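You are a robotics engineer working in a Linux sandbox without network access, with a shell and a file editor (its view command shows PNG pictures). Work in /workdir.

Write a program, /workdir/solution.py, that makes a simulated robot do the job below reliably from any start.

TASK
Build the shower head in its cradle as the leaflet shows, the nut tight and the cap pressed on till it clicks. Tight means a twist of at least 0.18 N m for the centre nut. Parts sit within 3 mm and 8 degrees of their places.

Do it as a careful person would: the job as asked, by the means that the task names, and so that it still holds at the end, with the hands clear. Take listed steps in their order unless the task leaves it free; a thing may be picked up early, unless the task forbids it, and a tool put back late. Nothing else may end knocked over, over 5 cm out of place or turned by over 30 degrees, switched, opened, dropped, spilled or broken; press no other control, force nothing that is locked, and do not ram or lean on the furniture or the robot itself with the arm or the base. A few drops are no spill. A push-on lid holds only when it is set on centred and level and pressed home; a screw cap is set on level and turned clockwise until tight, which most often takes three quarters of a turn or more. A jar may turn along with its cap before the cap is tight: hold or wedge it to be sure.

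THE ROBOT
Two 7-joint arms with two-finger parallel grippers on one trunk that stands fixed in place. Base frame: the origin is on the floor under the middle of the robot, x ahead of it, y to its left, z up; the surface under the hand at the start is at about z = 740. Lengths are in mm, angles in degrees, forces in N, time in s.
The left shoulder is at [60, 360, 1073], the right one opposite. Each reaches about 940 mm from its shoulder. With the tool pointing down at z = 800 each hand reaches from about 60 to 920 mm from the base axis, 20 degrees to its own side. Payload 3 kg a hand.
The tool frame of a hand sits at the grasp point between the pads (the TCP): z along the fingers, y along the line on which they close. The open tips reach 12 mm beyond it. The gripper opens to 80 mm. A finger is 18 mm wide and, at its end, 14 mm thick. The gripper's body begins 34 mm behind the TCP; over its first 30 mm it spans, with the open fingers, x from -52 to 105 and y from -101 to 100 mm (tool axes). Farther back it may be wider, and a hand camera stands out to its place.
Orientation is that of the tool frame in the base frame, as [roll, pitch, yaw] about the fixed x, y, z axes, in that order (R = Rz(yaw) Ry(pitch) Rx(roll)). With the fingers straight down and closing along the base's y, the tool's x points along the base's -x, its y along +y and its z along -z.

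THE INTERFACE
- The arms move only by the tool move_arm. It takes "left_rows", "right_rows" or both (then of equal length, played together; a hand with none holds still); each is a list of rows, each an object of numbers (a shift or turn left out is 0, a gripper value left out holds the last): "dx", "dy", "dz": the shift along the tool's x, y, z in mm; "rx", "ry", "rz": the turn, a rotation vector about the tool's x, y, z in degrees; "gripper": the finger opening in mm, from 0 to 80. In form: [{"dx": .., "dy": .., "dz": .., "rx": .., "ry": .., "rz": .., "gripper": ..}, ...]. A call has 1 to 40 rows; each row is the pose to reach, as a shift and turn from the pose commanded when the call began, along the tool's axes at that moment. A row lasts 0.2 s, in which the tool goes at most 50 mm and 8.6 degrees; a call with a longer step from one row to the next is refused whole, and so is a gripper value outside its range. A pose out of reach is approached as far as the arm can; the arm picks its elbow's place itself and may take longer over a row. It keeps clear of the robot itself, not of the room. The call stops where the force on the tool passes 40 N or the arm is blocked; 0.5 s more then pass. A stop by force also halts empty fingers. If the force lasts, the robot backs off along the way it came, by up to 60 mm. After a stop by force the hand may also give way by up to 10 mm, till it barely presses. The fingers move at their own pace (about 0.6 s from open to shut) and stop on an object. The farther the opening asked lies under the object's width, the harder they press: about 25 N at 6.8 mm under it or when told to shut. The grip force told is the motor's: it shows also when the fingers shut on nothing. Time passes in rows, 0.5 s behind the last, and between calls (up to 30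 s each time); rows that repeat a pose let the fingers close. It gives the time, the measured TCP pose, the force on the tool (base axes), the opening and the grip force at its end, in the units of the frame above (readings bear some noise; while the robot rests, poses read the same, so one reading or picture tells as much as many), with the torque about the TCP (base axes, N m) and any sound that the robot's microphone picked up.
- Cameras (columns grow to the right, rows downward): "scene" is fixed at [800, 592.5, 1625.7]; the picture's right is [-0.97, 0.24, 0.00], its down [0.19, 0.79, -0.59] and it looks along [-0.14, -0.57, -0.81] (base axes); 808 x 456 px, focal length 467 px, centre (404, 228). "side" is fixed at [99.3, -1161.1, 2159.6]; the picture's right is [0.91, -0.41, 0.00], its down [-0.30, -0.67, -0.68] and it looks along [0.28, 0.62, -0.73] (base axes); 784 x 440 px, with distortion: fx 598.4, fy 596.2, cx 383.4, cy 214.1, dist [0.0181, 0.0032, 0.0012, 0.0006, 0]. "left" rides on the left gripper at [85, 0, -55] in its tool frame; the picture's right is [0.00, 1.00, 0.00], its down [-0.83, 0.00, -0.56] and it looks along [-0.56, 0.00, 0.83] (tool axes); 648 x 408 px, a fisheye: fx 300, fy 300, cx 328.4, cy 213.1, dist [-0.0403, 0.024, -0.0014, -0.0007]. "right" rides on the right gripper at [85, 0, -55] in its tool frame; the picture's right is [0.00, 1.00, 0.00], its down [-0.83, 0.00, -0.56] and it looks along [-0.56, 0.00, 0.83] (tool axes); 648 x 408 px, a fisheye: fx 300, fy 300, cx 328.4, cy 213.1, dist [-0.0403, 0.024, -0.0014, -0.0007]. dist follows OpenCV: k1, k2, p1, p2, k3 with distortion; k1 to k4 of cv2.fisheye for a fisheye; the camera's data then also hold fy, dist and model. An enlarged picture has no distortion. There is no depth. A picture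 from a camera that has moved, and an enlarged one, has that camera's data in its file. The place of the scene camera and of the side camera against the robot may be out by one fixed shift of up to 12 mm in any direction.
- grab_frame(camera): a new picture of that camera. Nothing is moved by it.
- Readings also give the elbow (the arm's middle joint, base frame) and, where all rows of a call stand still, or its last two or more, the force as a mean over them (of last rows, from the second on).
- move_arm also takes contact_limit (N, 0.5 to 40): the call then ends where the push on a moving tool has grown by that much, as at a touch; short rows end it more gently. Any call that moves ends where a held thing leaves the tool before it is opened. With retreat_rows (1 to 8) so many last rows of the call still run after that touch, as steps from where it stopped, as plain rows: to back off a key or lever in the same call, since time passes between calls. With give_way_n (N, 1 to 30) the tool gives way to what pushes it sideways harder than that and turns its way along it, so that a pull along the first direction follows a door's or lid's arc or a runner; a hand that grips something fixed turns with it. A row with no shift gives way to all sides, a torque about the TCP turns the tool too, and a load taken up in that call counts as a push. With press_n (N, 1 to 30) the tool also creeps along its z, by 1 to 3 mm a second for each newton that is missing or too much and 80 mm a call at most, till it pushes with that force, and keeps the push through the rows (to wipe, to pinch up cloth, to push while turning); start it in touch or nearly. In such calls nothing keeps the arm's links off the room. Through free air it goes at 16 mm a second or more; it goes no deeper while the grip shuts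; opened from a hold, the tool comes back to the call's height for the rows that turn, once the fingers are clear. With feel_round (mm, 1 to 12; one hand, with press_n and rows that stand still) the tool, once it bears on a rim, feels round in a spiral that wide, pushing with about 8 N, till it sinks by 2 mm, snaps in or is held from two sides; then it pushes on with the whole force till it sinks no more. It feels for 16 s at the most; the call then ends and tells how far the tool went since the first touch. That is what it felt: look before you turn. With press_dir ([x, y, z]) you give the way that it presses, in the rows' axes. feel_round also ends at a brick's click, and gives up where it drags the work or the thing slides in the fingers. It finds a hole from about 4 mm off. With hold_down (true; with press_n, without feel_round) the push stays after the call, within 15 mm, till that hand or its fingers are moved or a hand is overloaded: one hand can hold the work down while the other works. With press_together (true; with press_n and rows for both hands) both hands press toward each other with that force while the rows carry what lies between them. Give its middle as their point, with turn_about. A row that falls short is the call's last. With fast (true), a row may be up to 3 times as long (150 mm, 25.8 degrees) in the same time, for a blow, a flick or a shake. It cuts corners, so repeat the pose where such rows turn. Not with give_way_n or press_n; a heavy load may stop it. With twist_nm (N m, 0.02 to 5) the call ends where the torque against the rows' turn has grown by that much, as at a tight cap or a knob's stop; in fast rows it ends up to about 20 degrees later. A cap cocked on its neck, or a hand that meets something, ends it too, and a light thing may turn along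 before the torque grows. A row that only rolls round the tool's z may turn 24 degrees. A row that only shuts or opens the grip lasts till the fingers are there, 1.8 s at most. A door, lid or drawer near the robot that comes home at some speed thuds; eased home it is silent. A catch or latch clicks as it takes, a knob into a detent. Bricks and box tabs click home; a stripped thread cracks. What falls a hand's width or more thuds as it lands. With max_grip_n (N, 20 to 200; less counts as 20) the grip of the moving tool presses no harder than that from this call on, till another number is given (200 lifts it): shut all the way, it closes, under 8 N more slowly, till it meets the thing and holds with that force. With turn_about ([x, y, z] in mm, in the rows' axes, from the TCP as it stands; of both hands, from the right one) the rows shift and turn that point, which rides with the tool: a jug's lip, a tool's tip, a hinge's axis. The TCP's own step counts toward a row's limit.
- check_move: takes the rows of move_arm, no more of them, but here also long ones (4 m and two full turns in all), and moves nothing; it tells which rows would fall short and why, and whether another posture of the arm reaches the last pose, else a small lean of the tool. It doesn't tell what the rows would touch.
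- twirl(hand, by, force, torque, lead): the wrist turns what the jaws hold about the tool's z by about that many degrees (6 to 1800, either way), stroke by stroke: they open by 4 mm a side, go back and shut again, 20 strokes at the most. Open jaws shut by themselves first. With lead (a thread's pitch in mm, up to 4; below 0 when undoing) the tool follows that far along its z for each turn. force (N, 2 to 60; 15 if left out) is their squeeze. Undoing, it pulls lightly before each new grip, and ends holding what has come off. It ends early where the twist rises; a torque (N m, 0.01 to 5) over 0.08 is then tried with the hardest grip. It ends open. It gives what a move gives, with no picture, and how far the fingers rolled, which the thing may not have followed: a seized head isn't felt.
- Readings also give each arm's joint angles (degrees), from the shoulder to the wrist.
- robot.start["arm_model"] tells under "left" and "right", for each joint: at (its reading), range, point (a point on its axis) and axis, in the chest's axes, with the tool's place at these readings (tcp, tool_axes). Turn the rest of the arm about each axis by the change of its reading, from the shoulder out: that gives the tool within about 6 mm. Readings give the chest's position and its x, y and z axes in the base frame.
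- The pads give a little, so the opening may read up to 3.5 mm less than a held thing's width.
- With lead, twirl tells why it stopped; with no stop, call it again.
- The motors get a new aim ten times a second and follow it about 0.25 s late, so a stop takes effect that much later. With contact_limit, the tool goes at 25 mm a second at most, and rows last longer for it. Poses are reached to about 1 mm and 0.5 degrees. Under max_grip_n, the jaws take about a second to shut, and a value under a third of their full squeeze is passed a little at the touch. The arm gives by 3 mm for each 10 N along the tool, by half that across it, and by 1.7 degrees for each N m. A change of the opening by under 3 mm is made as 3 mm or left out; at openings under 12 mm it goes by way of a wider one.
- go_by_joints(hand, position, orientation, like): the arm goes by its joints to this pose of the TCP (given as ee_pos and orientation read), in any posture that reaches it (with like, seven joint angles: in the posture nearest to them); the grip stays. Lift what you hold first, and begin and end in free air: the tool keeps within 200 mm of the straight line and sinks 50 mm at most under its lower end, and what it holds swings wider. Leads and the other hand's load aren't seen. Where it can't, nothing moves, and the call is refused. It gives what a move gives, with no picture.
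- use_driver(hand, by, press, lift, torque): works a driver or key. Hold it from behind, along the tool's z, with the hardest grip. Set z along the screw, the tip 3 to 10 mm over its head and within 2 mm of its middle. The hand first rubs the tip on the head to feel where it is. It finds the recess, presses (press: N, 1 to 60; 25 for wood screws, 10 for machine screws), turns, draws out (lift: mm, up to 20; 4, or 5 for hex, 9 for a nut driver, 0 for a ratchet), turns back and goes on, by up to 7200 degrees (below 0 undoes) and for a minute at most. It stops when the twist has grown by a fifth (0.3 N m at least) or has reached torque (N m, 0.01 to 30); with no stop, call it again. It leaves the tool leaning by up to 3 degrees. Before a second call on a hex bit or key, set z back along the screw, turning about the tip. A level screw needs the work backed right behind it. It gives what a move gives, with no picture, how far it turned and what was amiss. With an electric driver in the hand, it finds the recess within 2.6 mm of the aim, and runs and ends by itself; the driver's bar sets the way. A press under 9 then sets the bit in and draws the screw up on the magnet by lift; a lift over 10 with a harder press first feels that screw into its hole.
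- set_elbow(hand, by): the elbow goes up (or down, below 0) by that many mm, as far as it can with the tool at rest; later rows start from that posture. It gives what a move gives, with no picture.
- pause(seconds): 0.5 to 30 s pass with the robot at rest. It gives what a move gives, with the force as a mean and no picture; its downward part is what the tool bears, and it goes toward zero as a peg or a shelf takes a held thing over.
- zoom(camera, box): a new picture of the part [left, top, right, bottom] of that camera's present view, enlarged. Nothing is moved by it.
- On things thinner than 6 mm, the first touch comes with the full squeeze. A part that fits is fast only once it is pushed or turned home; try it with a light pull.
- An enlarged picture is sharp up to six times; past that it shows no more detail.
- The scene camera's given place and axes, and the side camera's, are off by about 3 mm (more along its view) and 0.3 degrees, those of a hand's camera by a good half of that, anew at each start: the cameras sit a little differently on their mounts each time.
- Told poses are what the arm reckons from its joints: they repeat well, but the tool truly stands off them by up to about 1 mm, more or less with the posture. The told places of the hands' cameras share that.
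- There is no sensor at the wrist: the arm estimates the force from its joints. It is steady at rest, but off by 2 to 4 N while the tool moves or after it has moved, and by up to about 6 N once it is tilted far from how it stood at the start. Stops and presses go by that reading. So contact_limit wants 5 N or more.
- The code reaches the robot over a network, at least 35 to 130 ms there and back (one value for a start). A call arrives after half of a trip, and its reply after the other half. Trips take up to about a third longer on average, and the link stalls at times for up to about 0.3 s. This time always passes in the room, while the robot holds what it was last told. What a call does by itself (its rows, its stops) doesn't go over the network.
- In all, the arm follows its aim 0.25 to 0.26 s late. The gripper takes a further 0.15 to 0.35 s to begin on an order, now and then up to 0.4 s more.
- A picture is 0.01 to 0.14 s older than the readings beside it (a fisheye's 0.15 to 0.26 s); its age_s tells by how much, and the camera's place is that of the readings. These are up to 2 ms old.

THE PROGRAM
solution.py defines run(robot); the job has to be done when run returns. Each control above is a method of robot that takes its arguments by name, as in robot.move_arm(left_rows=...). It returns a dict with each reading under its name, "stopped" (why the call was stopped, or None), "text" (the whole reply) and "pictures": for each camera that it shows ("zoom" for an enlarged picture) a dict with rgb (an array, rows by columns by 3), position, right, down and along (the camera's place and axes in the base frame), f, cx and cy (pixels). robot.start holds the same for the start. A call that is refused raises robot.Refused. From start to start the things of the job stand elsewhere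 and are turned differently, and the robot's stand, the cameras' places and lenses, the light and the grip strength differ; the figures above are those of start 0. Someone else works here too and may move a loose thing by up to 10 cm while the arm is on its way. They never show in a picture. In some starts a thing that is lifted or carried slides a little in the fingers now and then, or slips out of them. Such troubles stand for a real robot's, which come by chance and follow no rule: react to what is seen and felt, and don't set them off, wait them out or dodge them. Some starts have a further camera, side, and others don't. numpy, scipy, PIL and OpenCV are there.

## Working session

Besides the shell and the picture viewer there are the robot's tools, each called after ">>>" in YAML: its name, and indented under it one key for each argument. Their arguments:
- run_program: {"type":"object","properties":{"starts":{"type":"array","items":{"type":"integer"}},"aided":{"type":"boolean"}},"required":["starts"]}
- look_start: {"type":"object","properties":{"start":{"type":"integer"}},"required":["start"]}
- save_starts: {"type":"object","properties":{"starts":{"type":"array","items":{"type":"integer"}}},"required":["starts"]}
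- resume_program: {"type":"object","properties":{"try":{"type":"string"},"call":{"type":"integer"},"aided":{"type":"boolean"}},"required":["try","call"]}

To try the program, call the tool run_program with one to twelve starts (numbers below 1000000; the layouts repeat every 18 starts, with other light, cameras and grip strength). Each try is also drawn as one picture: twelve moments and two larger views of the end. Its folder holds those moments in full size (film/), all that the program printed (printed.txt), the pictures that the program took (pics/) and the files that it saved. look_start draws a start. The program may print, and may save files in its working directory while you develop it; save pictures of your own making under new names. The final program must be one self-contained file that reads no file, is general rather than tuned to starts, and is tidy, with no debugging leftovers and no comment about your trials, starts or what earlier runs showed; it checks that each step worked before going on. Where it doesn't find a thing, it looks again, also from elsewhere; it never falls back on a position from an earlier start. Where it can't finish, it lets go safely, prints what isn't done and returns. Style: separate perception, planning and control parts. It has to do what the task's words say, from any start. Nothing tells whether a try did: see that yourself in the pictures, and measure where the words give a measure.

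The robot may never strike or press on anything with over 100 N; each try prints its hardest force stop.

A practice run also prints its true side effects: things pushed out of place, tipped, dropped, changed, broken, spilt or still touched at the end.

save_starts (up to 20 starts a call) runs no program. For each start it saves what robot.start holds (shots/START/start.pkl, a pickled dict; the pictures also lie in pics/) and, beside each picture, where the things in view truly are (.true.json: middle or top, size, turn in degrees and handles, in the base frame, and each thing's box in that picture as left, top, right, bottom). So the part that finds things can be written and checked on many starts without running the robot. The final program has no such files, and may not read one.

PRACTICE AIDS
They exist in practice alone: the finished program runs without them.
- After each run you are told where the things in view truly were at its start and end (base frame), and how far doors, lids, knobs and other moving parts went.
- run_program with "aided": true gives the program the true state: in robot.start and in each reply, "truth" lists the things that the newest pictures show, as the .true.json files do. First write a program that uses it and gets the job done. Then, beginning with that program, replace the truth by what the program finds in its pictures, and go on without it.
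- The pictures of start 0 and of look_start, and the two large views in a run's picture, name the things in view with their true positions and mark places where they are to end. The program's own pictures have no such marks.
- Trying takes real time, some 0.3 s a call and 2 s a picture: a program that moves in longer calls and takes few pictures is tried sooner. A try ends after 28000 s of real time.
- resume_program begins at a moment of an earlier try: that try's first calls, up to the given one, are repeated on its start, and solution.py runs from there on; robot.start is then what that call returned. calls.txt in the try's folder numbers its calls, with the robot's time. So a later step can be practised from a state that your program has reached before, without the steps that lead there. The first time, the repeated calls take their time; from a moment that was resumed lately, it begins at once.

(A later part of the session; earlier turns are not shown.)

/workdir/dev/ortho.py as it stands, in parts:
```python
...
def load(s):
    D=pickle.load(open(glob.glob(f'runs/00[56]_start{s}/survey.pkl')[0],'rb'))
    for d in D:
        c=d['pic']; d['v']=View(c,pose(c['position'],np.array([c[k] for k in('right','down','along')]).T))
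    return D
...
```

```bash
cd /workdir; cat dev/src/50_plan.py dev/src/60_control.py; cat dev/e1.py; cat dev/mont.py; cat dev/ortho.py; cat dev/colstat.py
```

```text
# ------------------------------------------------------------------ planning

class Arm:
    """What an arm reaches, and how its wrist gets from one pose to another."""
    STRETCH = 708.0                 # usable distance from shoulder to wrist
    HAND, WRIST_OFFSET = 207.0, 88.0
    ROLL_RANGE = 150.0              # usable roll of the last joint to either side of its middle

    def __init__(self, shoulder):
        self.shoulder = shoulder
        self.side = np.sign(shoulder[1])

    def bearing(self, point):
        return heading(point - self.shoulder)

    def neutral_yaw(self, point):
        """The tool's yaw with the last joint in the middle of its range."""
        return self.bearing(point) - 45.0 * self.side

    def yaw(self, tool):
        """The way the camera faces, counted so that the last joint never wraps."""
        flat = Rotation.align_vectors([-UP], [tool[:3, 2]])[0].apply(-tool[:3, 0])
        neutral = self.neutral_yaw(tool[:3, 3])
        return neutral + wrap(heading(flat) - neutral)

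    def stretch(self, tool):
        axis = tool[:3, 2]
        out = tool[:3, 3] - self.HAND * axis - self.shoulder
        radial = out - (out @ axis) * axis
        return np.linalg.norm(out - self.WRIST_OFFSET * radial / np.linalg.norm(radial))

    def reaches(self, tool):
        roll = self.yaw(tool) - self.neutral_yaw(tool[:3, 3])
        return abs(roll) < self.ROLL_RANGE and 230 < self.stretch(tool) < self.STRETCH

    def line(self, start, end, shift, angle):
        """Poses on the straight way, at most `shift` mm and `angle` degrees apart."""
        spin = self.yaw(end) - self.yaw(start)
        swing = turn_vector(turn(-spin * UP) @ end[:3, :3] @ start[:3, :3].T)
        way = end[:3, 3] - start[:3, 3]
        count = max(1, math.ceil(max(np.linalg.norm(way) / shift,
                                     np.linalg.norm(swing + spin * UP) / angle * 1.03)))
        return [pose(start[:3, 3] + share * way,
                     turn(share * spin * UP) @ turn(share * swing) @ start[:3, :3])
                for share in np.arange(1, count + 1) / count]


# ------------------------------------------------------------------- control

class Hand:
    """One arm with its gripper and camera."""
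    ROW_SHIFT, ROW_TURN, MAX_ROWS = 45.0, 8.0, 36

    def __init__(self, robot, name):
        self.robot, self.name = robot, name
        self._read(robot.start)
        self.lens = robot.start["pictures"][name]
        self.mount = inverse(self.pose) @ camera_frame(self.lens)
        shoulder = np.add(robot.start["chest position"], robot.start["arm_model"][name]["point"][0])
        self.arm = Arm(shoulder)

    def _read(self, reply):
        self.reply = reply
        self.pose = pose(reply[f"{self.name}_ee_pos"], Rotation.from_euler(
            "xyz", reply[f"{self.name}_orientation"], degrees=True).as_matrix())
        self.opening = float(reply[f"{self.name}_gripper_width"])
        self.force = np.array(reply[f"{self.name}_wrist_force"], float)
        self.torque = np.array(reply[f"{self.name}_wrist_torque"], float)

    @property
    def gripper(self):
        return Gripper(self.pose, self.opening)

    # pictures

    def look(self):
        picture = self.robot.grab_frame(camera=self.name)["pictures"][self.name]
        return View(picture, self.pose @ self.mount)

    def zoom(self, point, radius):
        """An enlarged picture of what lies within `radius` of a point."""
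        whole = View(self.lens, self.pose @ self.mount)
        ray = (point - whole.eye) / np.linalg.norm(point - whole.eye)
        across = np.cross(whole.frame[:3, 1], ray)
        sides = np.array([across, np.cross(ray, across)])
        sides *= radius / np.linalg.norm(sides, axis=1, keepdims=True)
        pixels = whole.project(point + np.vstack([sides, -sides]))
        middle = np.clip((pixels.min(axis=0) + pixels.max(axis=0)) / 2, 30, whole.size - 30)
        half = np.maximum(np.ptp(pixels, axis=0) / 2, 40)
        box = np.concatenate([np.maximum(middle - half, 0), np.minimum(middle + half, whole.size)])
        reply = self.robot.zoom(camera=self.name, box=[int(round(edge)) for edge in box])
        return View(reply["pictures"]["zoom"], whole.frame)

    # motion

    def _rows(self, poses, opening=None):
        rows = []
        for target in poses:
            step = inverse(self.pose) @ target
            values = np.concatenate([step[:3, 3], turn_vector(step[:3, :3])])
            row = dict(zip(("dx", "dy", "dz", "rx", "ry", "rz"), np.round(values, 3).tolist()))
            if opening is not None:
                row["gripper"] = float(np.clip(opening, 0, 80))
            rows.append(row)
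        return rows

    def follow(self, poses, opening=None, **options):
        """Plays the poses in one call; gives the reason if it was stopped."""
        rows = {f"{self.name}_rows": self._rows(poses, opening)}
        self._read(self.robot.move_arm(**rows, **options))
        return self.reply["stopped"]

    def move(self, *targets, opening=None, step=ROW_SHIFT, rest=1, **options):
        """Goes straight through the targets; gives the reason if it was stopped."""
        path = [self.pose]
        for target in targets:
            path += self.arm.line(path[-1], target, step, self.ROW_TURN)
        path = path[1:] + [path[-1]] * rest
        while path:
            count = 1
            while (count < min(len(path), self.MAX_ROWS) and np.linalg.norm(
                    turn_vector(self.pose[:3, :3].T @ path[count][:3, :3])) < 160):
                count += 1
            stopped = self.follow(path[:count], opening, **options)
            if stopped:
                return stopped
            path = path[count:]
        return None

    def set_opening(self, opening):
        return self.follow([self.pose] * 4, opening)
def experiment(robot):
    L,R=Hand(robot,'left'),Hand(robot,'right')
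    L.move(pose([560,160,1050],pointing(0)))
    R.move(pose([560,-130,1090],pointing(90,50)))
    for k,yaw in enumerate((0,-90,-180)):
        L.move(pose([560,160,1050],pointing(yaw)),opening=30,rest=2)
        v=R.zoom(L.pose[:3,3]+[0,0,45],140)
        im=(255*(v.rgb[...,::-1]/255.)**.6).astype(np.uint8).copy()
        for a in range(-120,121,20):
            for z in range(-100,21,20):
                u=v.project(apply(L.pose,[a,0,z] if yaw%180==0 else [0,a,z]))
                cv2.circle(im,(int(u[0]),int(u[1])),3 if a==0 or z==0 else 2,(0,0,255),-1)
        cv2.imwrite('g%d.png'%k,cv2.rotate(im,cv2.ROTATE_180))
    L.move(pose([560,160,1120],pointing(-90,-0)@turn([60,0,0])),rest=2)
    R.move(pose([560,-130,1000],pointing(90,60)))
    v=R.zoom(L.pose[:3,3]-40*L.pose[:3,2],140)
    cv2.imwrite('g3.png',cv2.rotate(v.rgb[...,::-1],cv2.ROTATE_180))
    # fine positioning trials
    R.move(pose([450,-400,1050],pointing(0)))
    L.move(pose([650,0,950],pointing(-30)))
    rs=np.random.RandomState(1)
    for mode in range(2):
      for k in range(4):
        T=pose(np.array([650,0,890])+rs.randn(3)*3,pointing(-30))
        L.move(raised(T,25)); e=[]
        for i in range(5):
            if mode==0: L.move(T)
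            else: L.move(raised(T,4),T,step=4) if i else L.move(T)
            e.append(L.pose[:3,3]-T[:3,3])
        log('MODE',mode,*e)
import sys, cv2, numpy as np
def mont(files, cols, out, scale=1.0, label=True):
    ims=[]
    for f in files:
        im=cv2.imread(f) if isinstance(f,str) else f
        if scale!=1: im=cv2.resize(im,None,fx=scale,fy=scale,interpolation=cv2.INTER_AREA if scale<1 else cv2.INTER_CUBIC)
        if label and isinstance(f,str): cv2.putText(im,f[-28:],(3,14),0,0.45,(0,255,255),1)
        ims.append(im)
    h=max(i.shape[0] for i in ims); w=max(i.shape[1] for i in ims)
    rows=(len(ims)+cols-1)//cols
    M=np.zeros((rows*h,cols*w,3),np.uint8)
    for k,i in enumerate(ims):
        M[k//cols*h:k//cols*h+i.shape[0],k%cols*w:k%cols*w+i.shape[1]]=i
    cv2.imwrite(out,M)
if __name__=='__main__':
    mont(sys.argv[4:],int(sys.argv[2]),sys.argv[1],float(sys.argv[3]))
import sys,pickle,glob,json,numpy as np,cv2
exec(open('dev/src/10_base.py').read()); exec(open('dev/src/30_fit.py').read())
sys.path.insert(0,'dev'); from mont import mont
def load(s):
    D=pickle.load(open(glob.glob(f'runs/00[56]_start{s}/survey.pkl')[0],'rb'))
    for d in D:
        c=d['pic']; d['v']=View(c,pose(c['position'],np.array([c[k] for k in('right','down','along')]).T))
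    return D
def ortho(D,z=748,res=1.5):
    X,Y=np.meshgrid(np.arange(1060,290,-res),np.arange(620,-620,-res),indexing='ij')
    P=np.stack([X,Y,0*X+z],-1); best=np.full(X.shape,1e9); out=np.zeros(X.shape+(3,),np.uint8)
    for d in D:
        v=d['v']; u=v.project(P); ok=v.contains(u)&(u[...,1]<275)&(np.linalg.norm(u-v.centre,axis=-1)<310)
        c=np.linalg.norm(P[...,:2]-v.eye[:2],axis=-1); m=ok&(c<best)
        out[m]=sample(v.rgb,u)[m]; best[m]=c[m]
    return out[...,::-1]
if __name__=='__main__':
    ims=[]
    for s in map(int,sys.argv[1:]):
        o=ortho(load(s)).copy(); cv2.putText(o,str(s),(5,25),0,.9,(0,255,255),2); ims.append(o)
    mont(ims,2,'view/a.png',0.85)
exec(open('dev/ortho.py').read().split("if __name__")[0])
np.set_printoptions(precision=2,suppress=True,linewidth=170)
def truth(s):
    T={}
    for c in ['scene','left','right','side']:
        for t in json.load(open(f'shots/{s}/pics/000_{c}.true.json'))['things']: T[(t['name'],tuple(t['centre']))]=t
    T=list(T.values())
    if s==15: T.append(dict(name='shower housing',centre=[700,-100,796],foot_top_z=[745,846],tilt=0,yaw=-90))
    if s==1: T.append(dict(name='centre nut',centre=[750,300,746],foot_top_z=[740,752],tilt=0,yaw=-90))
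    return T
def feat(rgb):
    l=np.log(rgb.astype(np.float32)+6)
    return np.stack([l.mean(-1),l[...,0]-l[...,1],l[...,2]-l[...,1]],-1)
if __name__=='__main__':
  RAD={'white strainer':(11,0),'flow limiter':(9.5,0),'rubber seal':(70,0),'pod carrier':(68,-11),'rain pod':(5,0),'mist pod':(5,0),'pulse turbine':(15,0),'spray face':(68,-10),'centre nut':(10,0),'trim cap':(8,0),'shower housing':(40,-57)}
  S={}
  a=np.linspace(0,6.28,24); U=np.c_[np.cos(a),np.sin(a),0*a]
  for s in range(18):
    T=truth(s)
    for d in load(s):
        v=d['v']; F=feat(cv2.GaussianBlur(v.rgb,(0,0),.7)); tab=np.median(F[30:270,130:520].reshape(-1,3),0)
        S.setdefault('TABLEabs',[]).append(tab)
        h=[t for t in T if t['name']=='shower housing'][0]['centre']
        for t in T+[dict(name='wood',centre=[h[0]-65,h[1]+195+36,0],foot_top_z=[0,750])]:
            r,dz=RAD.get(t['name'],(2,0)); c=np.array([*t['centre'][:2],t['foot_top_z'][1]+dz])
            if np.linalg.norm(c[:2]-v.eye[:2])>260: continue
            u=v.project(c+r*U)
            if not (v.contains(u).all() and u[:,1].max()<270): continue
            S.setdefault(t['name'],[]).append(np.median(sample(F,u),0)-tab)
            if r<20:
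                u=v.project(np.array([*c[:2],740])+42*U); S.setdefault('table',[]).append(np.median(sample(F,u),0)-tab)
  for k,x in S.items():
    x=np.array(x); print('%-15s'%k,len(x),*[np.percentile(x[:,i],[0,3,50,97,100]) for i in range(3)])
  pickle.dump(S,open('dev/col.pkl','wb'))
  im=np.zeros((520,1300,3),np.uint8)
  cols=dict(zip(S,np.random.RandomState(3).randint(70,255,(20,3)).tolist()))
  for k,x in S.items():
    if k=='TABLEabs': continue
    for p in x:
        cv2.circle(im,(int(250+p[1]*230),int(130-p[2]*230)),1,cols[k],-1); cv2.circle(im,(int(1000+p[0]*230),int(130-p[2]*230)),1,cols[k],-1)
    p=np.median(x,0); cv2.putText(im,k,(int(250+p[1]*230),int(130-p[2]*230)),0,.45,cols[k]);cv2.putText(im,k,(int(1000+p[0]*230),int(130-p[2]*230)),0,.45,cols[k])
  cv2.imwrite('view/a.png',im)
```

```bash
cd /workdir; python3 dev/mont.py view/a.png 2 0.8 runs/007_start0/g0.png runs/007_start0/g1.png runs/007_start0/g2.png runs/007_start0/g3.png; python3 - <<'E'
import json
d=json.load(open('shots/0/pics/000_scene.true.json'))
for t in d['things']: print(t)
print({k:v for k,v in d.items() if k!='things'})
E
```

```text
{'name': 'white strainer', 'centre': [442.0, -160.0, 744.0], 'size': [34.0, 34.0, 9.0], 'yaw': -35.0, 'tilt': 0, 'foot_top_z': [740.0, 749.0], 'box': [465, 162, 479, 175]}
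{'name': 'flow limiter', 'centre': [535.0, -279.0, 744.0], 'size': [25.0, 25.0, 9.0], 'yaw': 124.0, 'tilt': 0, 'foot_top_z': [740.0, 749.0], 'box': [420, 138, 429, 147]}
{'name': 'rubber seal', 'centre': [585.0, 195.0, 753.0], 'size': [146.0, 146.0, 6.0], 'yaw': -90.0, 'tilt': 0, 'foot_top_z': [750.0, 756.0], 'box': [425, 270, 497, 336]}
{'name': 'pod carrier', 'centre': [769.0, 183.0, 757.0], 'size': [147.0, 147.0, 15.0], 'yaw': 177.0, 'tilt': 0, 'foot_top_z': [750.0, 765.0], 'box': [335, 283, 408, 351]}
{'name': 'rain pod', 'centre': [633.0, -140.0, 750.0], 'size': [28.0, 28.0, 20.0], 'yaw': -41.0, 'tilt': 0, 'foot_top_z': [740.0, 760.0], 'box': [395, 180, 406, 190]}
{'name': 'mist pod', 'centre': [695.0, -151.0, 750.0], 'size': [28.0, 28.0, 20.0], 'yaw': 25.0, 'tilt': 0, 'foot_top_z': [740.0, 760.0], 'box': [369, 182, 381, 194]}
{'name': 'rain pod', 'centre': [529.0, -50.0, 750.0], 'size': [28.0, 28.0, 20.0], 'yaw': -95.0, 'tilt': 0, 'foot_top_z': [740.0, 760.0], 'box': [446, 200, 458, 213]}
{'name': 'mist pod', 'centre': [799.0, -56.0, 750.0], 'size': [28.0, 28.0, 20.0], 'yaw': -168.0, 'tilt': 0, 'foot_top_z': [740.0, 760.0], 'box': [333, 220, 345, 233]}
{'name': 'rain pod', 'centre': [534.0, -179.0, 750.0], 'size': [28.0, 28.0, 20.0], 'yaw': -86.0, 'tilt': 0, 'foot_top_z': [740.0, 760.0], 'box': [429, 162, 440, 174]}
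{'name': 'mist pod', 'centre': [854.0, -237.0, 750.0], 'size': [28.0, 28.0, 20.0], 'yaw': -92.0, 'tilt': 0, 'foot_top_z': [740.0, 760.0], 'box': [300, 168, 312, 180]}
{'name': 'pulse turbine', 'centre': [500.0, -365.0, 745.0], 'size': [48.0, 48.0, 10.0], 'yaw': -149.0, 'tilt': 0, 'foot_top_z': [740.0, 749.0], 'box': [420, 112, 437, 126]}
{'name': 'spray face', 'centre': [710.0, -369.0, 750.0], 'size': [156.0, 156.0, 20.0], 'yaw': 166.0, 'tilt': 0, 'foot_top_z': [740.0, 760.0], 'box': [325, 110, 382, 152]}
{'name': 'centre nut', 'centre': [481.0, 69.0, 746.0], 'size': [30.0, 30.0, 12.0], 'yaw': -39.0, 'tilt': 0, 'foot_top_z': [740.0, 752.0], 'box': [481, 237, 495, 251]}
{'name': 'trim cap', 'centre': [734.0, 359.0, 748.0], 'size': [38.0, 38.0, 16.0], 'yaw': -24.0, 'tilt': 0, 'foot_top_z': [740.0, 756.0], 'box': [399, 388, 420, 411]}
{'name': 'shower housing', 'centre': [650.0, 0.0, 796.0], 'size': [156.0, 156.0, 101.0], 'yaw': -90.0, 'tilt': 0, 'foot_top_z': [745.0, 846.0], 'box': [371, 188, 443, 253]}
{'time_s': 0.0}
```

View /workdir/view/a.png

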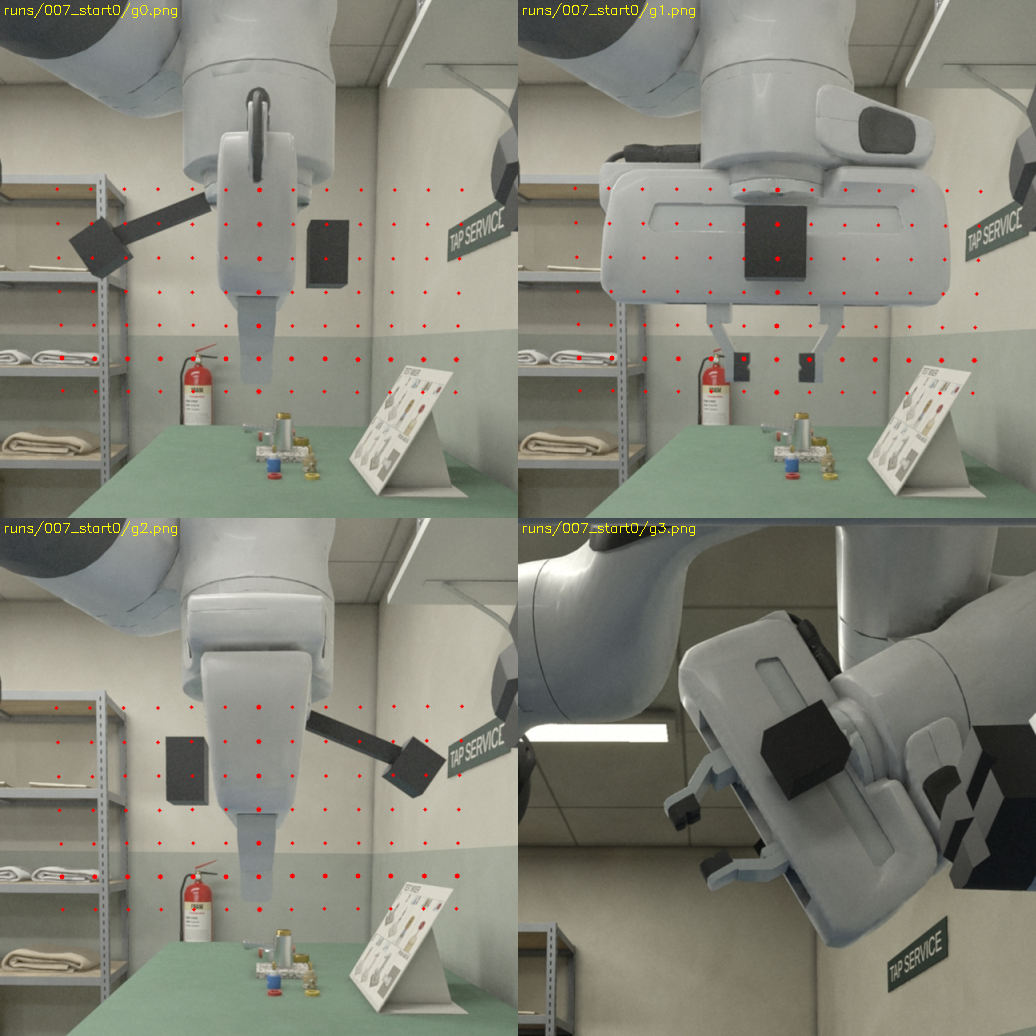

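```bash
cd /workdir
cat dev/tfit.py; echo ------; cat dev/meas3.py; echo -----; cat dev/meas2.py | head -60; python3 - <<'E'
import pickle
D=pickle.load(open('runs/004_start0/geo.pkl','rb'))
print(type(D),len(D)); 
for d in D[:60]: print({k:(v if k not in('pic','zoom','r') else '..') for k,v in d.items()} if isinstance(d,dict) else type(d))
E
```

```text
import sys,pickle,time,numpy as np,cv2
for f in('10_base','20_models','30_fit'): exec(open(f'dev/src/{f}.py').read())
sys.path.insert(0,'dev'); from mont import mont
np.set_printoptions(precision=2,suppress=True,linewidth=170)
D=pickle.load(open('runs/004_start0/geo.pkl','rb')); X=pickle.load(open('dev/cal2.pkl','rb'))
def frame(d,e):
    c=d['pic']; M=np.array([c[k] for k in('right','down','along')]).T
    return pose(d['p']+d['R']@([85,0,-55]+e[:3]),M@turn(e[3:6]))
M=dict(housing=(HOUSING,740,0),strainer=(STRAINER,740,0),limiter=(LIMITER,740,0),turbine=(TURBINE,740,0),pod=(RAIN_POD,740,0),face=(FACE,740,16),nut=(NUT,740,0),seal=(SEAL,750,0),carrier=(CARRIER,750,26),cap=(CAP,740,0))
rs=np.random.RandomState(0)
for d in D:
    if d['tag'] not in M: continue
    m,z,yaw=M[d['tag']]; v=View(d['pic'],frame(d,X[d['hand']])); out=[]; t=time.time()
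    for k in range(5):
        big=m.radius>50 and m is not HOUSING
        sp=np.array([3,3,4,4,4,3] if big else [3,3,1.5,.3,.3,0] if m is not HOUSING else [4,4,4,.3,.3,0])
        e=rs.randn(6)*sp*.8
        th=Thing(m,pose(np.array([*d['P'][:2],z])+e[:3],turn(e[3:])@turn([0,0,yaw])))
        f=EdgeFit(v,th,sp,[Gripper(pose(d['p'],d['R']),80)]).solve()
        out.append([*(f.pose[:3,3]-[*d['P'][:2],z]),tilt_of(f.pose),yaw_of(f.pose),f.support])
    out=np.array(out); print('%-9s'%d['tag'],np.median(out,0),np.ptp(out,axis=0),f.count,round((time.time()-t)/5,2))
------
import sys; sys.argv=['x','tool']
exec(open('dev/meas.py').read().split("if __name__")[0])
from scipy.optimize import minimize
X=pickle.load(open('dev/cal2.pkl','rb'))
def hough(V,cs,rs,zs,blur=1.0):
    R,Z=np.meshgrid(rs,zs); H=0
    for d in V:
      v=setf(d,X[d['hand']])
      for xy in cs:
        P=np.stack([xy[0]+R[...,None]*U[::4,0],xy[1]+R[...,None]*U[::4,1],Z[...,None]+0*A[::4]],-1)
        u=v.project(P); t=np.roll(u,1,2)-np.roll(u,-1,2); t/=np.linalg.norm(t,axis=-1,keepdims=True)
        g=v.edge_strength(u,np.stack([t[...,1],-t[...,0]],-1),blur); H=H+(g/(g+.008)).mean(-1)
    return H/len(V)/len(cs)
for tag,c0,rs,zs in(('carrier',(768.7,181.9),np.arange(4,19,.1),np.arange(751,760,.1)),('face',(709.4,-369.5),np.arange(11,15,.1),np.arange(744,752,.1))):
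    V=[d for d in D if d['tag']==tag]
    cs=lambda p:[np.array(c0)+p[2:]+p[0]*direction(p[1]+60*k)[:2] for k in range(6)]
    r1,z1=([5,14.6,17],[753,757]) if tag=='carrier' else ([12.5,13.2],[750])
    b=max((hough(V,cs(np.array([R,y,0,0])),r1,z1,2.5).max(),R,y) for R in np.arange(44,53,1) for y in np.arange(0,60,1.5))
    o=minimize(lambda p:-hough(V,cs(p),rs[::3],zs[::4],1.3).max(),[b[1],b[2],0,0],method='Nelder-Mead',options=dict(initial_simplex=np.array([b[1],b[2],0,0])+np.r_[np.zeros((1,4)),np.eye(4)*.5],maxfev=90))
    H=hough(V,cs(o.x),rs,zs); mx=(ndimage.maximum_filter(H,5)==H)
    pk=sorted([(H[i,j],rs[j],zs[i]) for i,j in zip(*np.nonzero(mx))],reverse=True)[:8]
    print(tag,o.x,' '.join('(%.1f,%.1f:%.2f)'%(r,z,h) for h,r,z in pk))
V=[d for d in D if d['tag']=='post' and d['hand']=='left']
rs=np.arange(5,7,.1); zs=np.arange(780,795,.1)
H=hough(V,[X['left'][6:8]],rs,zs); i,j=np.unravel_index(H.argmax(),H.shape); print('post foot',rs[j],zs[i],H.max())
V=[d for d in D if d['tag']=='housing' and d['hand']=='left']
rs=np.arange(64,68,.1); zs=np.arange(780,795,.1)
H=hough(V,[X['left'][6:8]],rs,zs); i,j=np.unravel_index(H.argmax(),H.shape); print('floor',rs[j],zs[i],H.max())
rs=np.arange(60,90,.2); zs=np.arange(738,790,.2)
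H=hough(V,[X['left'][6:8]],rs,zs); mx=(ndimage.maximum_filter(H,9)==H)
print(' '.join('(%.1f,%.1f:%.2f)'%(r,z,h) for h,r,z in sorted([(H[i,j],rs[j],zs[i]) for i,j in zip(*np.nonzero(mx))],reverse=True)[:8]))
-----
import sys; sys.argv=['x','tool']
exec(open('dev/meas.py').read().split("if __name__")[0])
def bundle(V,x0,circles,free_cam,ws,fixr=(),label='',prior=0.02):
    # x: cam6, xy, then (r,z)*; circles: (r,z,tags,vis)
    x=np.array(list(x0)+[v for c in circles for v in c[:2]],float); xi=x.copy()
    def pts(x,k): return np.array([x[6],x[7],x[9+2*k]])+x[8+2*k]*U
    for it,w in enumerate(ws):
        M=[]
        for d in V:
            v=setf(d,x)
            for k,c in enumerate(circles):
                if c[2] and d['tag'] not in c[2]: continue
                ok,q,n=match(v,pts(x,k),T,w*v.scale(pts(x,k).mean(0)))
                e=x[6:8]-v.eye[:2]; side=U[:,:2]@e/np.linalg.norm(e)
                if c[3]=='far': ok&=side>-0.2
                if c[3]=='near': ok&=(side<-0.2)&(np.linalg.norm(e)>c[0]*1.5)
                M.append((d,k,ok,q,n))
        def res(x):
            r=[(((setf(d,x).project(pts(x,k))-q)*n).sum(1)[ok])/d['v'].scale(pts(xi,k).mean(0)) for d,k,ok,q,n in M]
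            pw=np.full(len(x)-8,prior if it>1 else 3.)
            for f in fixr: pw[f]=30
            return np.concatenate(r+[(x[:6]-xi[:6])*(np.array([.05]*3+[.5]*3) if free_cam else 100),(x[8:]-xi[8:])*pw])
        o=least_squares(res,x,loss='soft_l1',f_scale=.07); x=o.x
    print(label,x[:8] if free_cam else x[6:8],x[8:].reshape(-1,2).round(2).tolist(),np.median(np.abs(o.fun)).round(3))
    return x
if __name__=='__main__':
  X={}
  HC=[(4,846,('post',),'all'),(74.4,815,('housing',),'all'),(77.7,814.7,('housing',),'all'),(65.9,801,('housing',),'far'),(5.9,834.3,('post',),'near')]
  for h,x0 in(('right',[-2.33,-0.94,2.32,-0.17,-0.26,0.,650.2,-1.04]),('left',[3.25,0.71,-3.84,0.05,-0.21,0.21,649.53,-0.77])):
    X[h]=bundle([d for d in D if d['hand']==h and d['tag'] in('housing','post')],x0,HC,True,(.8,.6,.5,.4,.3,.3,.3),fixr=(2,),label=h)
  pickle.dump(X,open('dev/cal2.pkl','wb'))
  def hough(V,xy,rs,zs,blur=1.0):
    R,Z=np.meshgrid(rs,zs); H=0
    for d in V:
        v=setf(d,X[d['hand']]); P=np.stack([xy[0]+R[...,None]*U[::2,0],xy[1]+R[...,None]*U[::2,1],Z[...,None]+0*A[::2]],-1)
        u=v.project(P); t=np.roll(u,1,2)-np.roll(u,-1,2); t/=np.linalg.norm(t,axis=-1,keepdims=True)
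        g=v.edge_strength(u,np.stack([t[...,1],-t[...,0]],-1),blur); H=H+(g/(g+.008)).mean(-1)
    return H/len(V)
  from scipy.optimize import minimize
  for tag,r0,rmax,z0,z1 in (('strainer',5,19,738,752),('limiter',5,14,738,752),('turbine',11,26,738,752),('pod',8,16,738,763),('nut',4,17,738,755),('cap',14,21,738,759),('seal',62,76,748,759),('face',72,80,738,756),('facehub',5,21,749,763),('carrier',70,76,748,757),('carrierhub',5,14,752,768)):
    V=[d for d in D if d['tag']==tag]; P=np.array(V[0]['P'][:2],float)
    rs=np.arange(r0,rmax,.1); zs=np.arange(z0,z1,.1)
    c=lambda x,k,b:-hough(V,x,rs[::k],zs[::k],b).max()
    best=min((c(P+[dx,dy],3,2.5),dx,dy) for dx in np.arange(-1.8,1.9,.6) for dy in np.arange(-1.8,1.9,.6))
    o=minimize(c,P+best[1:],args=(2,1.5),method='Nelder-Mead',options=dict(initial_simplex=P+best[1:]+np.array([[0,0],[.3,0],[0,.3]]),xatol=.03,maxfev=40))
    H=hough(V,o.x,rs,zs); mx=(ndimage.maximum_filter(H,5)==H)
    pk=sorted([(H[i,j],rs[j],zs[i]) for i,j in zip(*np.nonzero(mx))],reverse=True)[:8]
    print(tag,o.x-P,' '.join('(%.1f,%.1f:%.2f)'%(r,z,h) for h,r,z in pk))
<class 'list'> 58
{'tag': 'housing', 'hand': 'right', 'p': array([6.269e+02, 1.000e-01, 9.154e+02]), 'R': array([[-9.99986292e-01, -5.23595586e-03, -9.13847620e-06],
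       [-5.23596383e-03,  9.99984769e-01,  1.74530444e-03],
       [ 0.00000000e+00,  1.74532837e-03, -9.99998477e-01]]), 'pic': '..', 'P': [650, 0, 815]}
{'tag': 'post', 'hand': 'right', 'p': array([6.269e+02, 1.000e-01, 9.154e+02]), 'R': array([[-9.99986292e-01, -5.23595586e-03, -9.13847620e-06],
       [-5.23596383e-03,  9.99984769e-01,  1.74530444e-03],
       [ 0.00000000e+00,  1.74532837e-03, -9.99998477e-01]]), 'pic': '..', 'P': [650, 0, 825]}
{'tag': 'housing', 'hand': 'right', 'p': array([638.5, -21.1, 915.7]), 'R': array([[-5.01509973e-01, -8.65151421e-01,  8.75300915e-04],
       [-8.65150103e-01,  5.01510737e-01,  1.50997332e-03],
       [-1.74532837e-03, -1.22406425e-16, -9.99998477e-01]]), 'pic': '..', 'P': [650, 0, 815]}
{'tag': 'post', 'hand': 'right', 'p': array([638.5, -21.1, 915.7]), 'R': array([[-5.01509973e-01, -8.65151421e-01,  8.75300915e-04],
       [-8.65150103e-01,  5.01510737e-01,  1.50997332e-03],
       [-1.74532837e-03, -1.22406425e-16, -9.99998477e-01]]), 'pic': '..', 'P': [650, 0, 825]}
{'tag': 'housing', 'hand': 'right', 'p': array([634.2,  19.3, 915.7]), 'R': array([[-6.44114800e-01,  7.64893257e-01,  7.37766259e-03],
       [ 7.64910916e-01,  6.44135771e-01, -6.32437860e-04],
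       [-5.23596383e-03,  5.23589206e-03, -9.99972585e-01]]), 'pic': '..', 'P': [650, 0, 815]}
{'tag': 'post', 'hand': 'right', 'p': array([634.2,  19.3, 915.7]), 'R': array([[-6.44114800e-01,  7.64893257e-01,  7.37766259e-03],
       [ 7.64910916e-01,  6.44135771e-01, -6.32437860e-04],
       [-5.23596383e-03,  5.23589206e-03, -9.99972585e-01]]), 'pic': '..', 'P': [650, 0, 825]}
{'tag': 'housing', 'hand': 'right', 'p': array([658. , -23.5, 915.3]), 'R': array([[ 0.34201962, -0.93968287, -0.00432327],
       [-0.93969119, -0.34200687, -0.00343085],
       [ 0.00174533,  0.00523596, -0.99998477]]), 'pic': '..', 'P': [650, 0, 815]}
{'tag': 'post', 'hand': 'right', 'p': array([658. , -23.5, 915.3]), 'R': array([[ 0.34201962, -0.93968287, -0.00432327],
       [-0.93969119, -0.34200687, -0.00343085],
       [ 0.00174533,  0.00523596, -0.99998477]]), 'pic': '..', 'P': [650, 0, 825]}
{'tag': 'housing', 'hand': 'right', 'p': array([ 6.003e+02, -4.000e-01,  9.058e+02]), 'R': array([[-0.96635253, -0.00743002,  0.25711395],
       [-0.00674652,  0.99997097,  0.00354039],
       [-0.25713279,  0.00168664, -0.96637461]]), 'pic': '..', 'P': [650, 0, 815]}
{'tag': 'post', 'hand': 'right', 'p': array([ 6.003e+02, -4.000e-01,  9.058e+02]), 'R': array([[-0.96635253, -0.00743002,  0.25711395],
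       [-0.00674652,  0.99997097,  0.00354039],
       [-0.25713279,  0.00168664, -0.96637461]]), 'pic': '..', 'P': [650, 0, 825]}
{'tag': 'housing', 'hand': 'right', 'p': array([6.786e+02, 2.000e-01, 9.216e+02]), 'R': array([[-0.94028669,  0.0023394 , -0.34037547],
       [ 0.00164111,  0.99999592,  0.0023394 ],
       [ 0.34037955,  0.00164111, -0.94028669]]), 'pic': '..', 'P': [650, 0, 815]}
{'tag': 'post', 'hand': 'right', 'p': array([6.786e+02, 2.000e-01, 9.216e+02]), 'R': array([[-0.94028669,  0.0023394 , -0.34037547],
       [ 0.00164111,  0.99999592,  0.0023394 ],
       [ 0.34037955,  0.00164111, -0.94028669]]), 'pic': '..', 'P': [650, 0, 825]}
{'tag': 'housing', 'hand': 'right', 'p': array([611.2, -21.4, 985.9]), 'R': array([[-0.8651501 , -0.50151177, -0.00111594],
       [-0.50150997,  0.86513498,  0.00540519],
       [-0.00174533,  0.00523596, -0.99998477]]), 'pic': '..', 'P': [650, 0, 815]}
{'tag': 'post', 'hand': 'right', 'p': array([611.2, -21.4, 985.9]), 'R': array([[-0.8651501 , -0.50151177, -0.00111594],
       [-0.50150997,  0.86513498,  0.00540519],
       [-0.00174533,  0.00523596, -0.99998477]]), 'pic': '..', 'P': [650, 0, 825]}
{'tag': 'strainer', 'hand': 'right', 'p': array([ 439.2, -160.6,  794.4]), 'R': array([[-9.99998477e-01, -1.74528583e-03,  1.21845916e-05],
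       [-1.74532837e-03,  9.99974108e-01, -6.98124966e-03],
       [ 0.00000000e+00, -6.98126030e-03, -9.99975631e-01]]), 'pic': '..', 'P': [442, -160, 745]}
{'tag': 'strainer', 'hand': 'right', 'p': array([ 490.3, -160. ,  806.5]), 'R': array([[-9.77039622e-01, -3.49065142e-03, -2.13029088e-01],
       [-3.41052552e-03,  9.99993908e-01, -7.43614819e-04],
       [ 2.13030386e-01, -1.19641710e-16, -9.77045574e-01]]), 'pic': '..', 'P': [442, -160, 745]}
{'tag': 'limiter', 'hand': 'right', 'p': array([ 533.2, -280.4,  792.6]), 'R': array([[-9.99998477e-01,  1.22250939e-16,  1.74532837e-03],
       [ 1.22464493e-16,  1.00000000e+00,  1.22250939e-16],
       [-1.74532837e-03,  1.22464493e-16, -9.99998477e-01]]), 'pic': '..', 'P': [535, -279, 745]}
{'tag': 'limiter', 'hand': 'right', 'p': array([ 583.4, -279.1,  807.6]), 'R': array([[-0.97814611, -0.0021082 , -0.20790801],
       [-0.00170719,  0.99999632, -0.0021082 ],
       [ 0.20791169, -0.00170719, -0.97814611]]), 'pic': '..', 'P': [535, -279, 745]}
{'tag': 'turbine', 'hand': 'right', 'p': array([ 497.6, -365.3,  793.6]), 'R': array([[-1.00000000e+00, -1.22464680e-16,  1.49975978e-32],
       [-1.22464680e-16,  1.00000000e+00, -1.22464680e-16],
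       [ 0.00000000e+00, -1.22464680e-16, -1.00000000e+00]]), 'pic': '..', 'P': [500, -365, 745]}
{'tag': 'turbine', 'hand': 'right', 'p': array([ 548.5, -364.6,  806.4]), 'R': array([[-0.97704409, -0.00248893, -0.21302267],
       [-0.00170527,  0.99999109, -0.00386245],
       [ 0.21303039, -0.00341053, -0.97703962]]), 'pic': '..', 'P': [500, -365, 745]}
{'tag': 'pod', 'hand': 'right', 'p': array([ 532.5, -178.7,  798.6]), 'R': array([[-9.99984769e-01, -1.74532837e-03,  5.23595586e-03],
       [-1.74530444e-03,  9.99998477e-01,  9.13847620e-06],
       [-5.23596383e-03,  1.22463176e-16, -9.99986292e-01]]), 'pic': '..', 'P': [534, -179, 750]}
{'tag': 'pod', 'hand': 'right', 'p': array([ 582.1, -179.3,  811.4]), 'R': array([[-0.97776983, -0.00413835, -0.20964023],
       [-0.00511964,  0.99997833,  0.00413835],
       [ 0.20961856,  0.00511964, -0.97776983]]), 'pic': '..', 'P': [534, -179, 750]}
{'tag': 'face', 'hand': 'right', 'p': array([ 672.7, -368.3,  842.2]), 'R': array([[-0.99998782,  0.00349674, -0.00348453],
       [ 0.00349063,  0.99999236,  0.0017575 ],
       [ 0.00349065,  0.00174532, -0.99999238]]), 'pic': '..', 'P': [710, -369, 752]}
{'tag': 'facehub', 'hand': 'right', 'p': array([ 672.7, -368.3,  842.2]), 'R': array([[-0.99998782,  0.00349674, -0.00348453],
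       [ 0.00349063,  0.99999236,  0.0017575 ],
       [ 0.00349065,  0.00174532, -0.99999238]]), 'pic': '..', 'P': [710, -369, 752]}
{'tag': 'face', 'hand': 'right', 'p': array([ 749. , -368.4,  867.3]), 'R': array([[-0.97739208, -0.00735007, -0.21130714],
       [-0.00682359,  0.99997153, -0.0032206 ],
       [ 0.2113248 , -0.00170591, -0.97741441]]), 'pic': '..', 'P': [710, -369, 752]}
{'tag': 'facehub', 'hand': 'right', 'p': array([ 749. , -368.4,  867.3]), 'R': array([[-0.97739208, -0.00735007, -0.21130714],
       [-0.00682359,  0.99997153, -0.0032206 ],
       [ 0.2113248 , -0.00170591, -0.97741441]]), 'pic': '..', 'P': [710, -369, 752]}
{'tag': 'fingers80', 'hand': 'right', 'p': array([ 499.9, -299.7,  999.1]), 'R': array([[-9.99986292e-01,  5.23589206e-03,  2.74153172e-05],
       [ 5.23596383e-03,  9.99972585e-01,  5.23589206e-03],
       [ 0.00000000e+00,  5.23596383e-03, -9.99986292e-01]]), 'pic': '..', 'P': array([ 499.9, -299.7,  999.1])}
{'tag': 'fingers30', 'hand': 'right', 'p': array([ 499.9, -299.7,  999.1]), 'R': array([[-9.99986292e-01,  5.23589206e-03,  2.74153172e-05],
       [ 5.23596383e-03,  9.99972585e-01,  5.23589206e-03],
       [ 0.00000000e+00,  5.23596383e-03, -9.99986292e-01]]), 'pic': '..', 'P': array([ 499.9, -299.7,  999.1])}
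{'tag': 'fingers0', 'hand': 'right', 'p': array([ 499.9, -299.7,  999.1]), 'R': array([[-9.99986292e-01,  5.23589206e-03,  2.74153172e-05],
       [ 5.23596383e-03,  9.99972585e-01,  5.23589206e-03],
       [ 0.00000000e+00,  5.23596383e-03, -9.99986292e-01]]), 'pic': '..', 'P': array([ 499.9, -299.7,  999.1])}
{'tag': 'housing', 'hand': 'left', 'p': array([6.264e+02, 4.000e-01, 9.157e+02]), 'R': array([[-9.99998477e-01, -1.22250939e-16, -1.74532837e-03],
       [-1.22464493e-16,  1.00000000e+00,  1.22250939e-16],
       [ 1.74532837e-03,  1.22464493e-16, -9.99998477e-01]]), 'pic': '..', 'P': [650, 0, 815]}
{'tag': 'post', 'hand': 'left', 'p': array([6.264e+02, 4.000e-01, 9.157e+02]), 'R': array([[-9.99998477e-01, -1.22250939e-16, -1.74532837e-03],
       [-1.22464493e-16,  1.00000000e+00,  1.22250939e-16],
       [ 1.74532837e-03,  1.22464493e-16, -9.99998477e-01]]), 'pic': '..', 'P': [650, 0, 825]}
{'tag': 'housing', 'hand': 'left', 'p': array([637.6,  20.5, 915.3]), 'R': array([[-4.98487740e-01,  8.66891468e-01,  3.02603436e-03],
       [ 8.66896749e-01,  4.98484703e-01,  1.74004693e-03],
       [-2.16840434e-19,  3.49065142e-03, -9.99993908e-01]]), 'pic': '..', 'P': [650, 0, 815]}
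{'tag': 'post', 'hand': 'left', 'p': array([637.6,  20.5, 915.3]), 'R': array([[-4.98487740e-01,  8.66891468e-01,  3.02603436e-03],
       [ 8.66896749e-01,  4.98484703e-01,  1.74004693e-03],
       [-2.16840434e-19,  3.49065142e-03, -9.99993908e-01]]), 'pic': '..', 'P': [650, 0, 825]}
{'tag': 'housing', 'hand': 'left', 'p': array([634.6, -18.5, 916.2]), 'R': array([[-6.44119706e-01, -7.64924160e-01, -9.13368617e-04],
       [-7.64916741e-01,  6.44117989e-01, -3.79427715e-03],
       [ 3.49065142e-03, -1.74531773e-03, -9.99992385e-01]]), 'pic': '..', 'P': [650, 0, 815]}
{'tag': 'post', 'hand': 'left', 'p': array([634.6, -18.5, 916.2]), 'R': array([[-6.44119706e-01, -7.64924160e-01, -9.13368617e-04],
       [-7.64916741e-01,  6.44117989e-01, -3.79427715e-03],
       [ 3.49065142e-03, -1.74531773e-03, -9.99992385e-01]]), 'pic': '..', 'P': [650, 0, 825]}
{'tag': 'housing', 'hand': 'left', 'p': array([658.2,  22.7, 915.6]), 'R': array([[ 0.33709474,  0.94146686,  0.00269801],
       [ 0.94146911, -0.33708747, -0.00281985],
       [-0.00174533,  0.00349065, -0.99999238]]), 'pic': '..', 'P': [650, 0, 815]}
{'tag': 'post', 'hand': 'left', 'p': array([658.2,  22.7, 915.6]), 'R': array([[ 0.33709474,  0.94146686,  0.00269801],
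       [ 0.94146911, -0.33708747, -0.00281985],
       [-0.00174533,  0.00349065, -0.99999238]]), 'pic': '..', 'P': [650, 0, 825]}
{'tag': 'housing', 'hand': 'left', 'p': array([5.997e+02, 5.000e-01, 9.061e+02]), 'R': array([[-0.96637461,  0.00219411,  0.25712896],
       [ 0.00168664,  0.99999617, -0.00219411],
       [-0.25713279, -0.00168664, -0.96637461]]), 'pic': '..', 'P': [650, 0, 815]}
{'tag': 'post', 'hand': 'left', 'p': array([5.997e+02, 5.000e-01, 9.061e+02]), 'R': array([[-0.96637461,  0.00219411,  0.25712896],
       [ 0.00168664,  0.99999617, -0.00219411],
       [-0.25713279, -0.00168664, -0.96637461]]), 'pic': '..', 'P': [650, 0, 825]}
{'tag': 'housing', 'hand': 'left', 'p': array([678.5,  -0. , 921.6]), 'R': array([[-9.40286695e-01,  1.74532837e-03, -3.40379032e-01],
       [ 1.64111154e-03,  9.99998477e-01,  5.94074084e-04],
       [ 3.40379550e-01,  1.15088061e-16, -9.40288127e-01]]), 'pic': '..', 'P': [650, 0, 815]}
{'tag': 'post', 'hand': 'left', 'p': array([678.5,  -0. , 921.6]), 'R': array([[-9.40286695e-01,  1.74532837e-03, -3.40379032e-01],
       [ 1.64111154e-03,  9.99998477e-01,  5.94074084e-04],
       [ 3.40379550e-01,  1.15088061e-16, -9.40288127e-01]]), 'pic': '..', 'P': [650, 0, 825]}
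{'tag': 'housing', 'hand': 'left', 'p': array([611.1,  21.5, 985.2]), 'R': array([[-0.86426954,  0.50300635, -0.00477273],
       [ 0.50301688,  0.86427567, -0.00126103],
       [ 0.00349065, -0.00349063, -0.99998782]]), 'pic': '..', 'P': [650, 0, 815]}
{'tag': 'post', 'hand': 'left', 'p': array([611.1,  21.5, 985.2]), 'R': array([[-0.86426954,  0.50300635, -0.00477273],
       [ 0.50301688,  0.86427567, -0.00126103],
       [ 0.00349065, -0.00349063, -0.99998782]]), 'pic': '..', 'P': [650, 0, 825]}
{'tag': 'nut', 'hand': 'left', 'p': array([479. ,  69.5, 794.4]), 'R': array([[-0.99999238,  0.00348147,  0.00176357],
       [ 0.00349065,  0.99998023,  0.00522984],
       [-0.00174533,  0.00523596, -0.99998477]]), 'pic': '..', 'P': [481, 69, 746]}
{'tag': 'nut', 'hand': 'left', 'p': array([528.8,  70.3, 807.7]), 'R': array([[-0.97814164, -0.00494204, -0.20788099],
       [-0.00341437,  0.99996447, -0.00770695],
       [ 0.20791169, -0.0068287 , -0.97812376]]), 'pic': '..', 'P': [481, 69, 746]}
{'tag': 'seal', 'hand': 'left', 'p': array([547.4, 196.8, 844. ]), 'R': array([[-9.99998477e-01, -6.09233293e-06,  1.74531773e-03],
       [-1.22464447e-16,  9.99993908e-01,  3.49065142e-03],
       [-1.74532837e-03,  3.49064610e-03, -9.99992385e-01]]), 'pic': '..', 'P': [585, 195, 753]}
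{'tag': 'sealhub', 'hand': 'left', 'p': array([547.4, 196.8, 844. ]), 'R': array([[-9.99998477e-01, -6.09233293e-06,  1.74531773e-03],
       [-1.22464447e-16,  9.99993908e-01,  3.49065142e-03],
       [-1.74532837e-03,  3.49064610e-03, -9.99992385e-01]]), 'pic': '..', 'P': [585, 195, 753]}
{'tag': 'seal', 'hand': 'left', 'p': array([624.2, 195.7, 868.4]), 'R': array([[-9.78146111e-01,  1.74532837e-03, -2.07911374e-01],
       [ 1.70718875e-03,  9.99998477e-01,  3.62874172e-04],
       [ 2.07911691e-01,  1.19777235e-16, -9.78147601e-01]]), 'pic': '..', 'P': [585, 195, 753]}
{'tag': 'sealhub', 'hand': 'left', 'p': array([624.2, 195.7, 868.4]), 'R': array([[-9.78146111e-01,  1.74532837e-03, -2.07911374e-01],
       [ 1.70718875e-03,  9.99998477e-01,  3.62874172e-04],
       [ 2.07911691e-01,  1.19777235e-16, -9.78147601e-01]]), 'pic': '..', 'P': [585, 195, 753]}
{'tag': 'carrier', 'hand': 'left', 'p': array([732. , 183.6, 846.9]), 'R': array([[-0.9999802 , -0.00348151,  0.00524202],
       [-0.0034906 ,  0.99999242, -0.00172704],
       [-0.00523596, -0.0017453 , -0.99998477]]), 'pic': '..', 'P': [769, 183, 757]}
{'tag': 'carrierhub', 'hand': 'left', 'p': array([732. , 183.6, 846.9]), 'R': array([[-0.9999802 , -0.00348151,  0.00524202],
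       [-0.0034906 ,  0.99999242, -0.00172704],
       [-0.00523596, -0.0017453 , -0.99998477]]), 'pic': '..', 'P': [769, 183, 757]}
{'tag': 'carrier', 'hand': 'left', 'p': array([803.4, 183.7, 889.7]), 'R': array([[-9.79923212e-01, -7.01422738e-04, -1.99374036e-01],
       [-1.71029038e-03,  9.99986591e-01,  4.88799812e-03],
       [ 1.99367934e-01,  5.13085031e-03, -9.79911272e-01]]), 'pic': '..', 'P': [769, 183, 757]}
{'tag': 'carrierhub', 'hand': 'left', 'p': array([803.4, 183.7, 889.7]), 'R': array([[-9.79923212e-01, -7.01422738e-04, -1.99374036e-01],
       [-1.71029038e-03,  9.99986591e-01,  4.88799812e-03],
       [ 1.99367934e-01,  5.13085031e-03, -9.79911272e-01]]), 'pic': '..', 'P': [769, 183, 757]}
{'tag': 'cap', 'hand': 'left', 'p': array([732.2, 359.5, 796.5]), 'R': array([[-9.99998477e-01, -3.04617110e-06,  1.74532571e-03],
       [-1.22464659e-16,  9.99998477e-01,  1.74532837e-03],
       [-1.74532837e-03,  1.74532571e-03, -9.99996954e-01]]), 'pic': '..', 'P': [734, 359, 748]}
{'tag': 'cap', 'hand': 'left', 'p': array([782.2, 359.1, 809.1]), 'R': array([[-9.78147601e-01,  7.25747238e-04, -2.07910424e-01],
       [ 1.19750130e-16,  9.99993908e-01,  3.49065142e-03],
       [ 2.07911691e-01,  3.41437231e-03, -9.78141642e-01]]), 'pic': '..', 'P': [734, 359, 748]}
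{'tag': 'fingers80', 'hand': 'left', 'p': array([500.6, 299.6, 999.7]), 'R': array([[-0.99998477, -0.00524202, -0.00172702],
       [-0.00523596,  0.99998017, -0.00349974],
       [ 0.00174533, -0.00349065, -0.99999238]]), 'pic': '..', 'P': array([500.6, 299.6, 999.7])}
{'tag': 'fingers30', 'hand': 'left', 'p': array([500.6, 299.6, 999.6]), 'R': array([[-0.99998477, -0.00524202, -0.00172702],
       [-0.00523596,  0.99998017, -0.00349974],
       [ 0.00174533, -0.00349065, -0.99999238]]), 'pic': '..', 'P': array([500.6, 299.6, 999.6])}
{'tag': 'fingers0', 'hand': 'left', 'p': array([500.6, 299.6, 999.6]), 'R': array([[-0.99998477, -0.00524202, -0.00172702],
       [-0.00523596,  0.99998017, -0.00349974],
       [ 0.00174533, -0.00349065, -0.99999238]]), 'pic': '..', 'P': array([500.6, 299.6, 999.6])}
```

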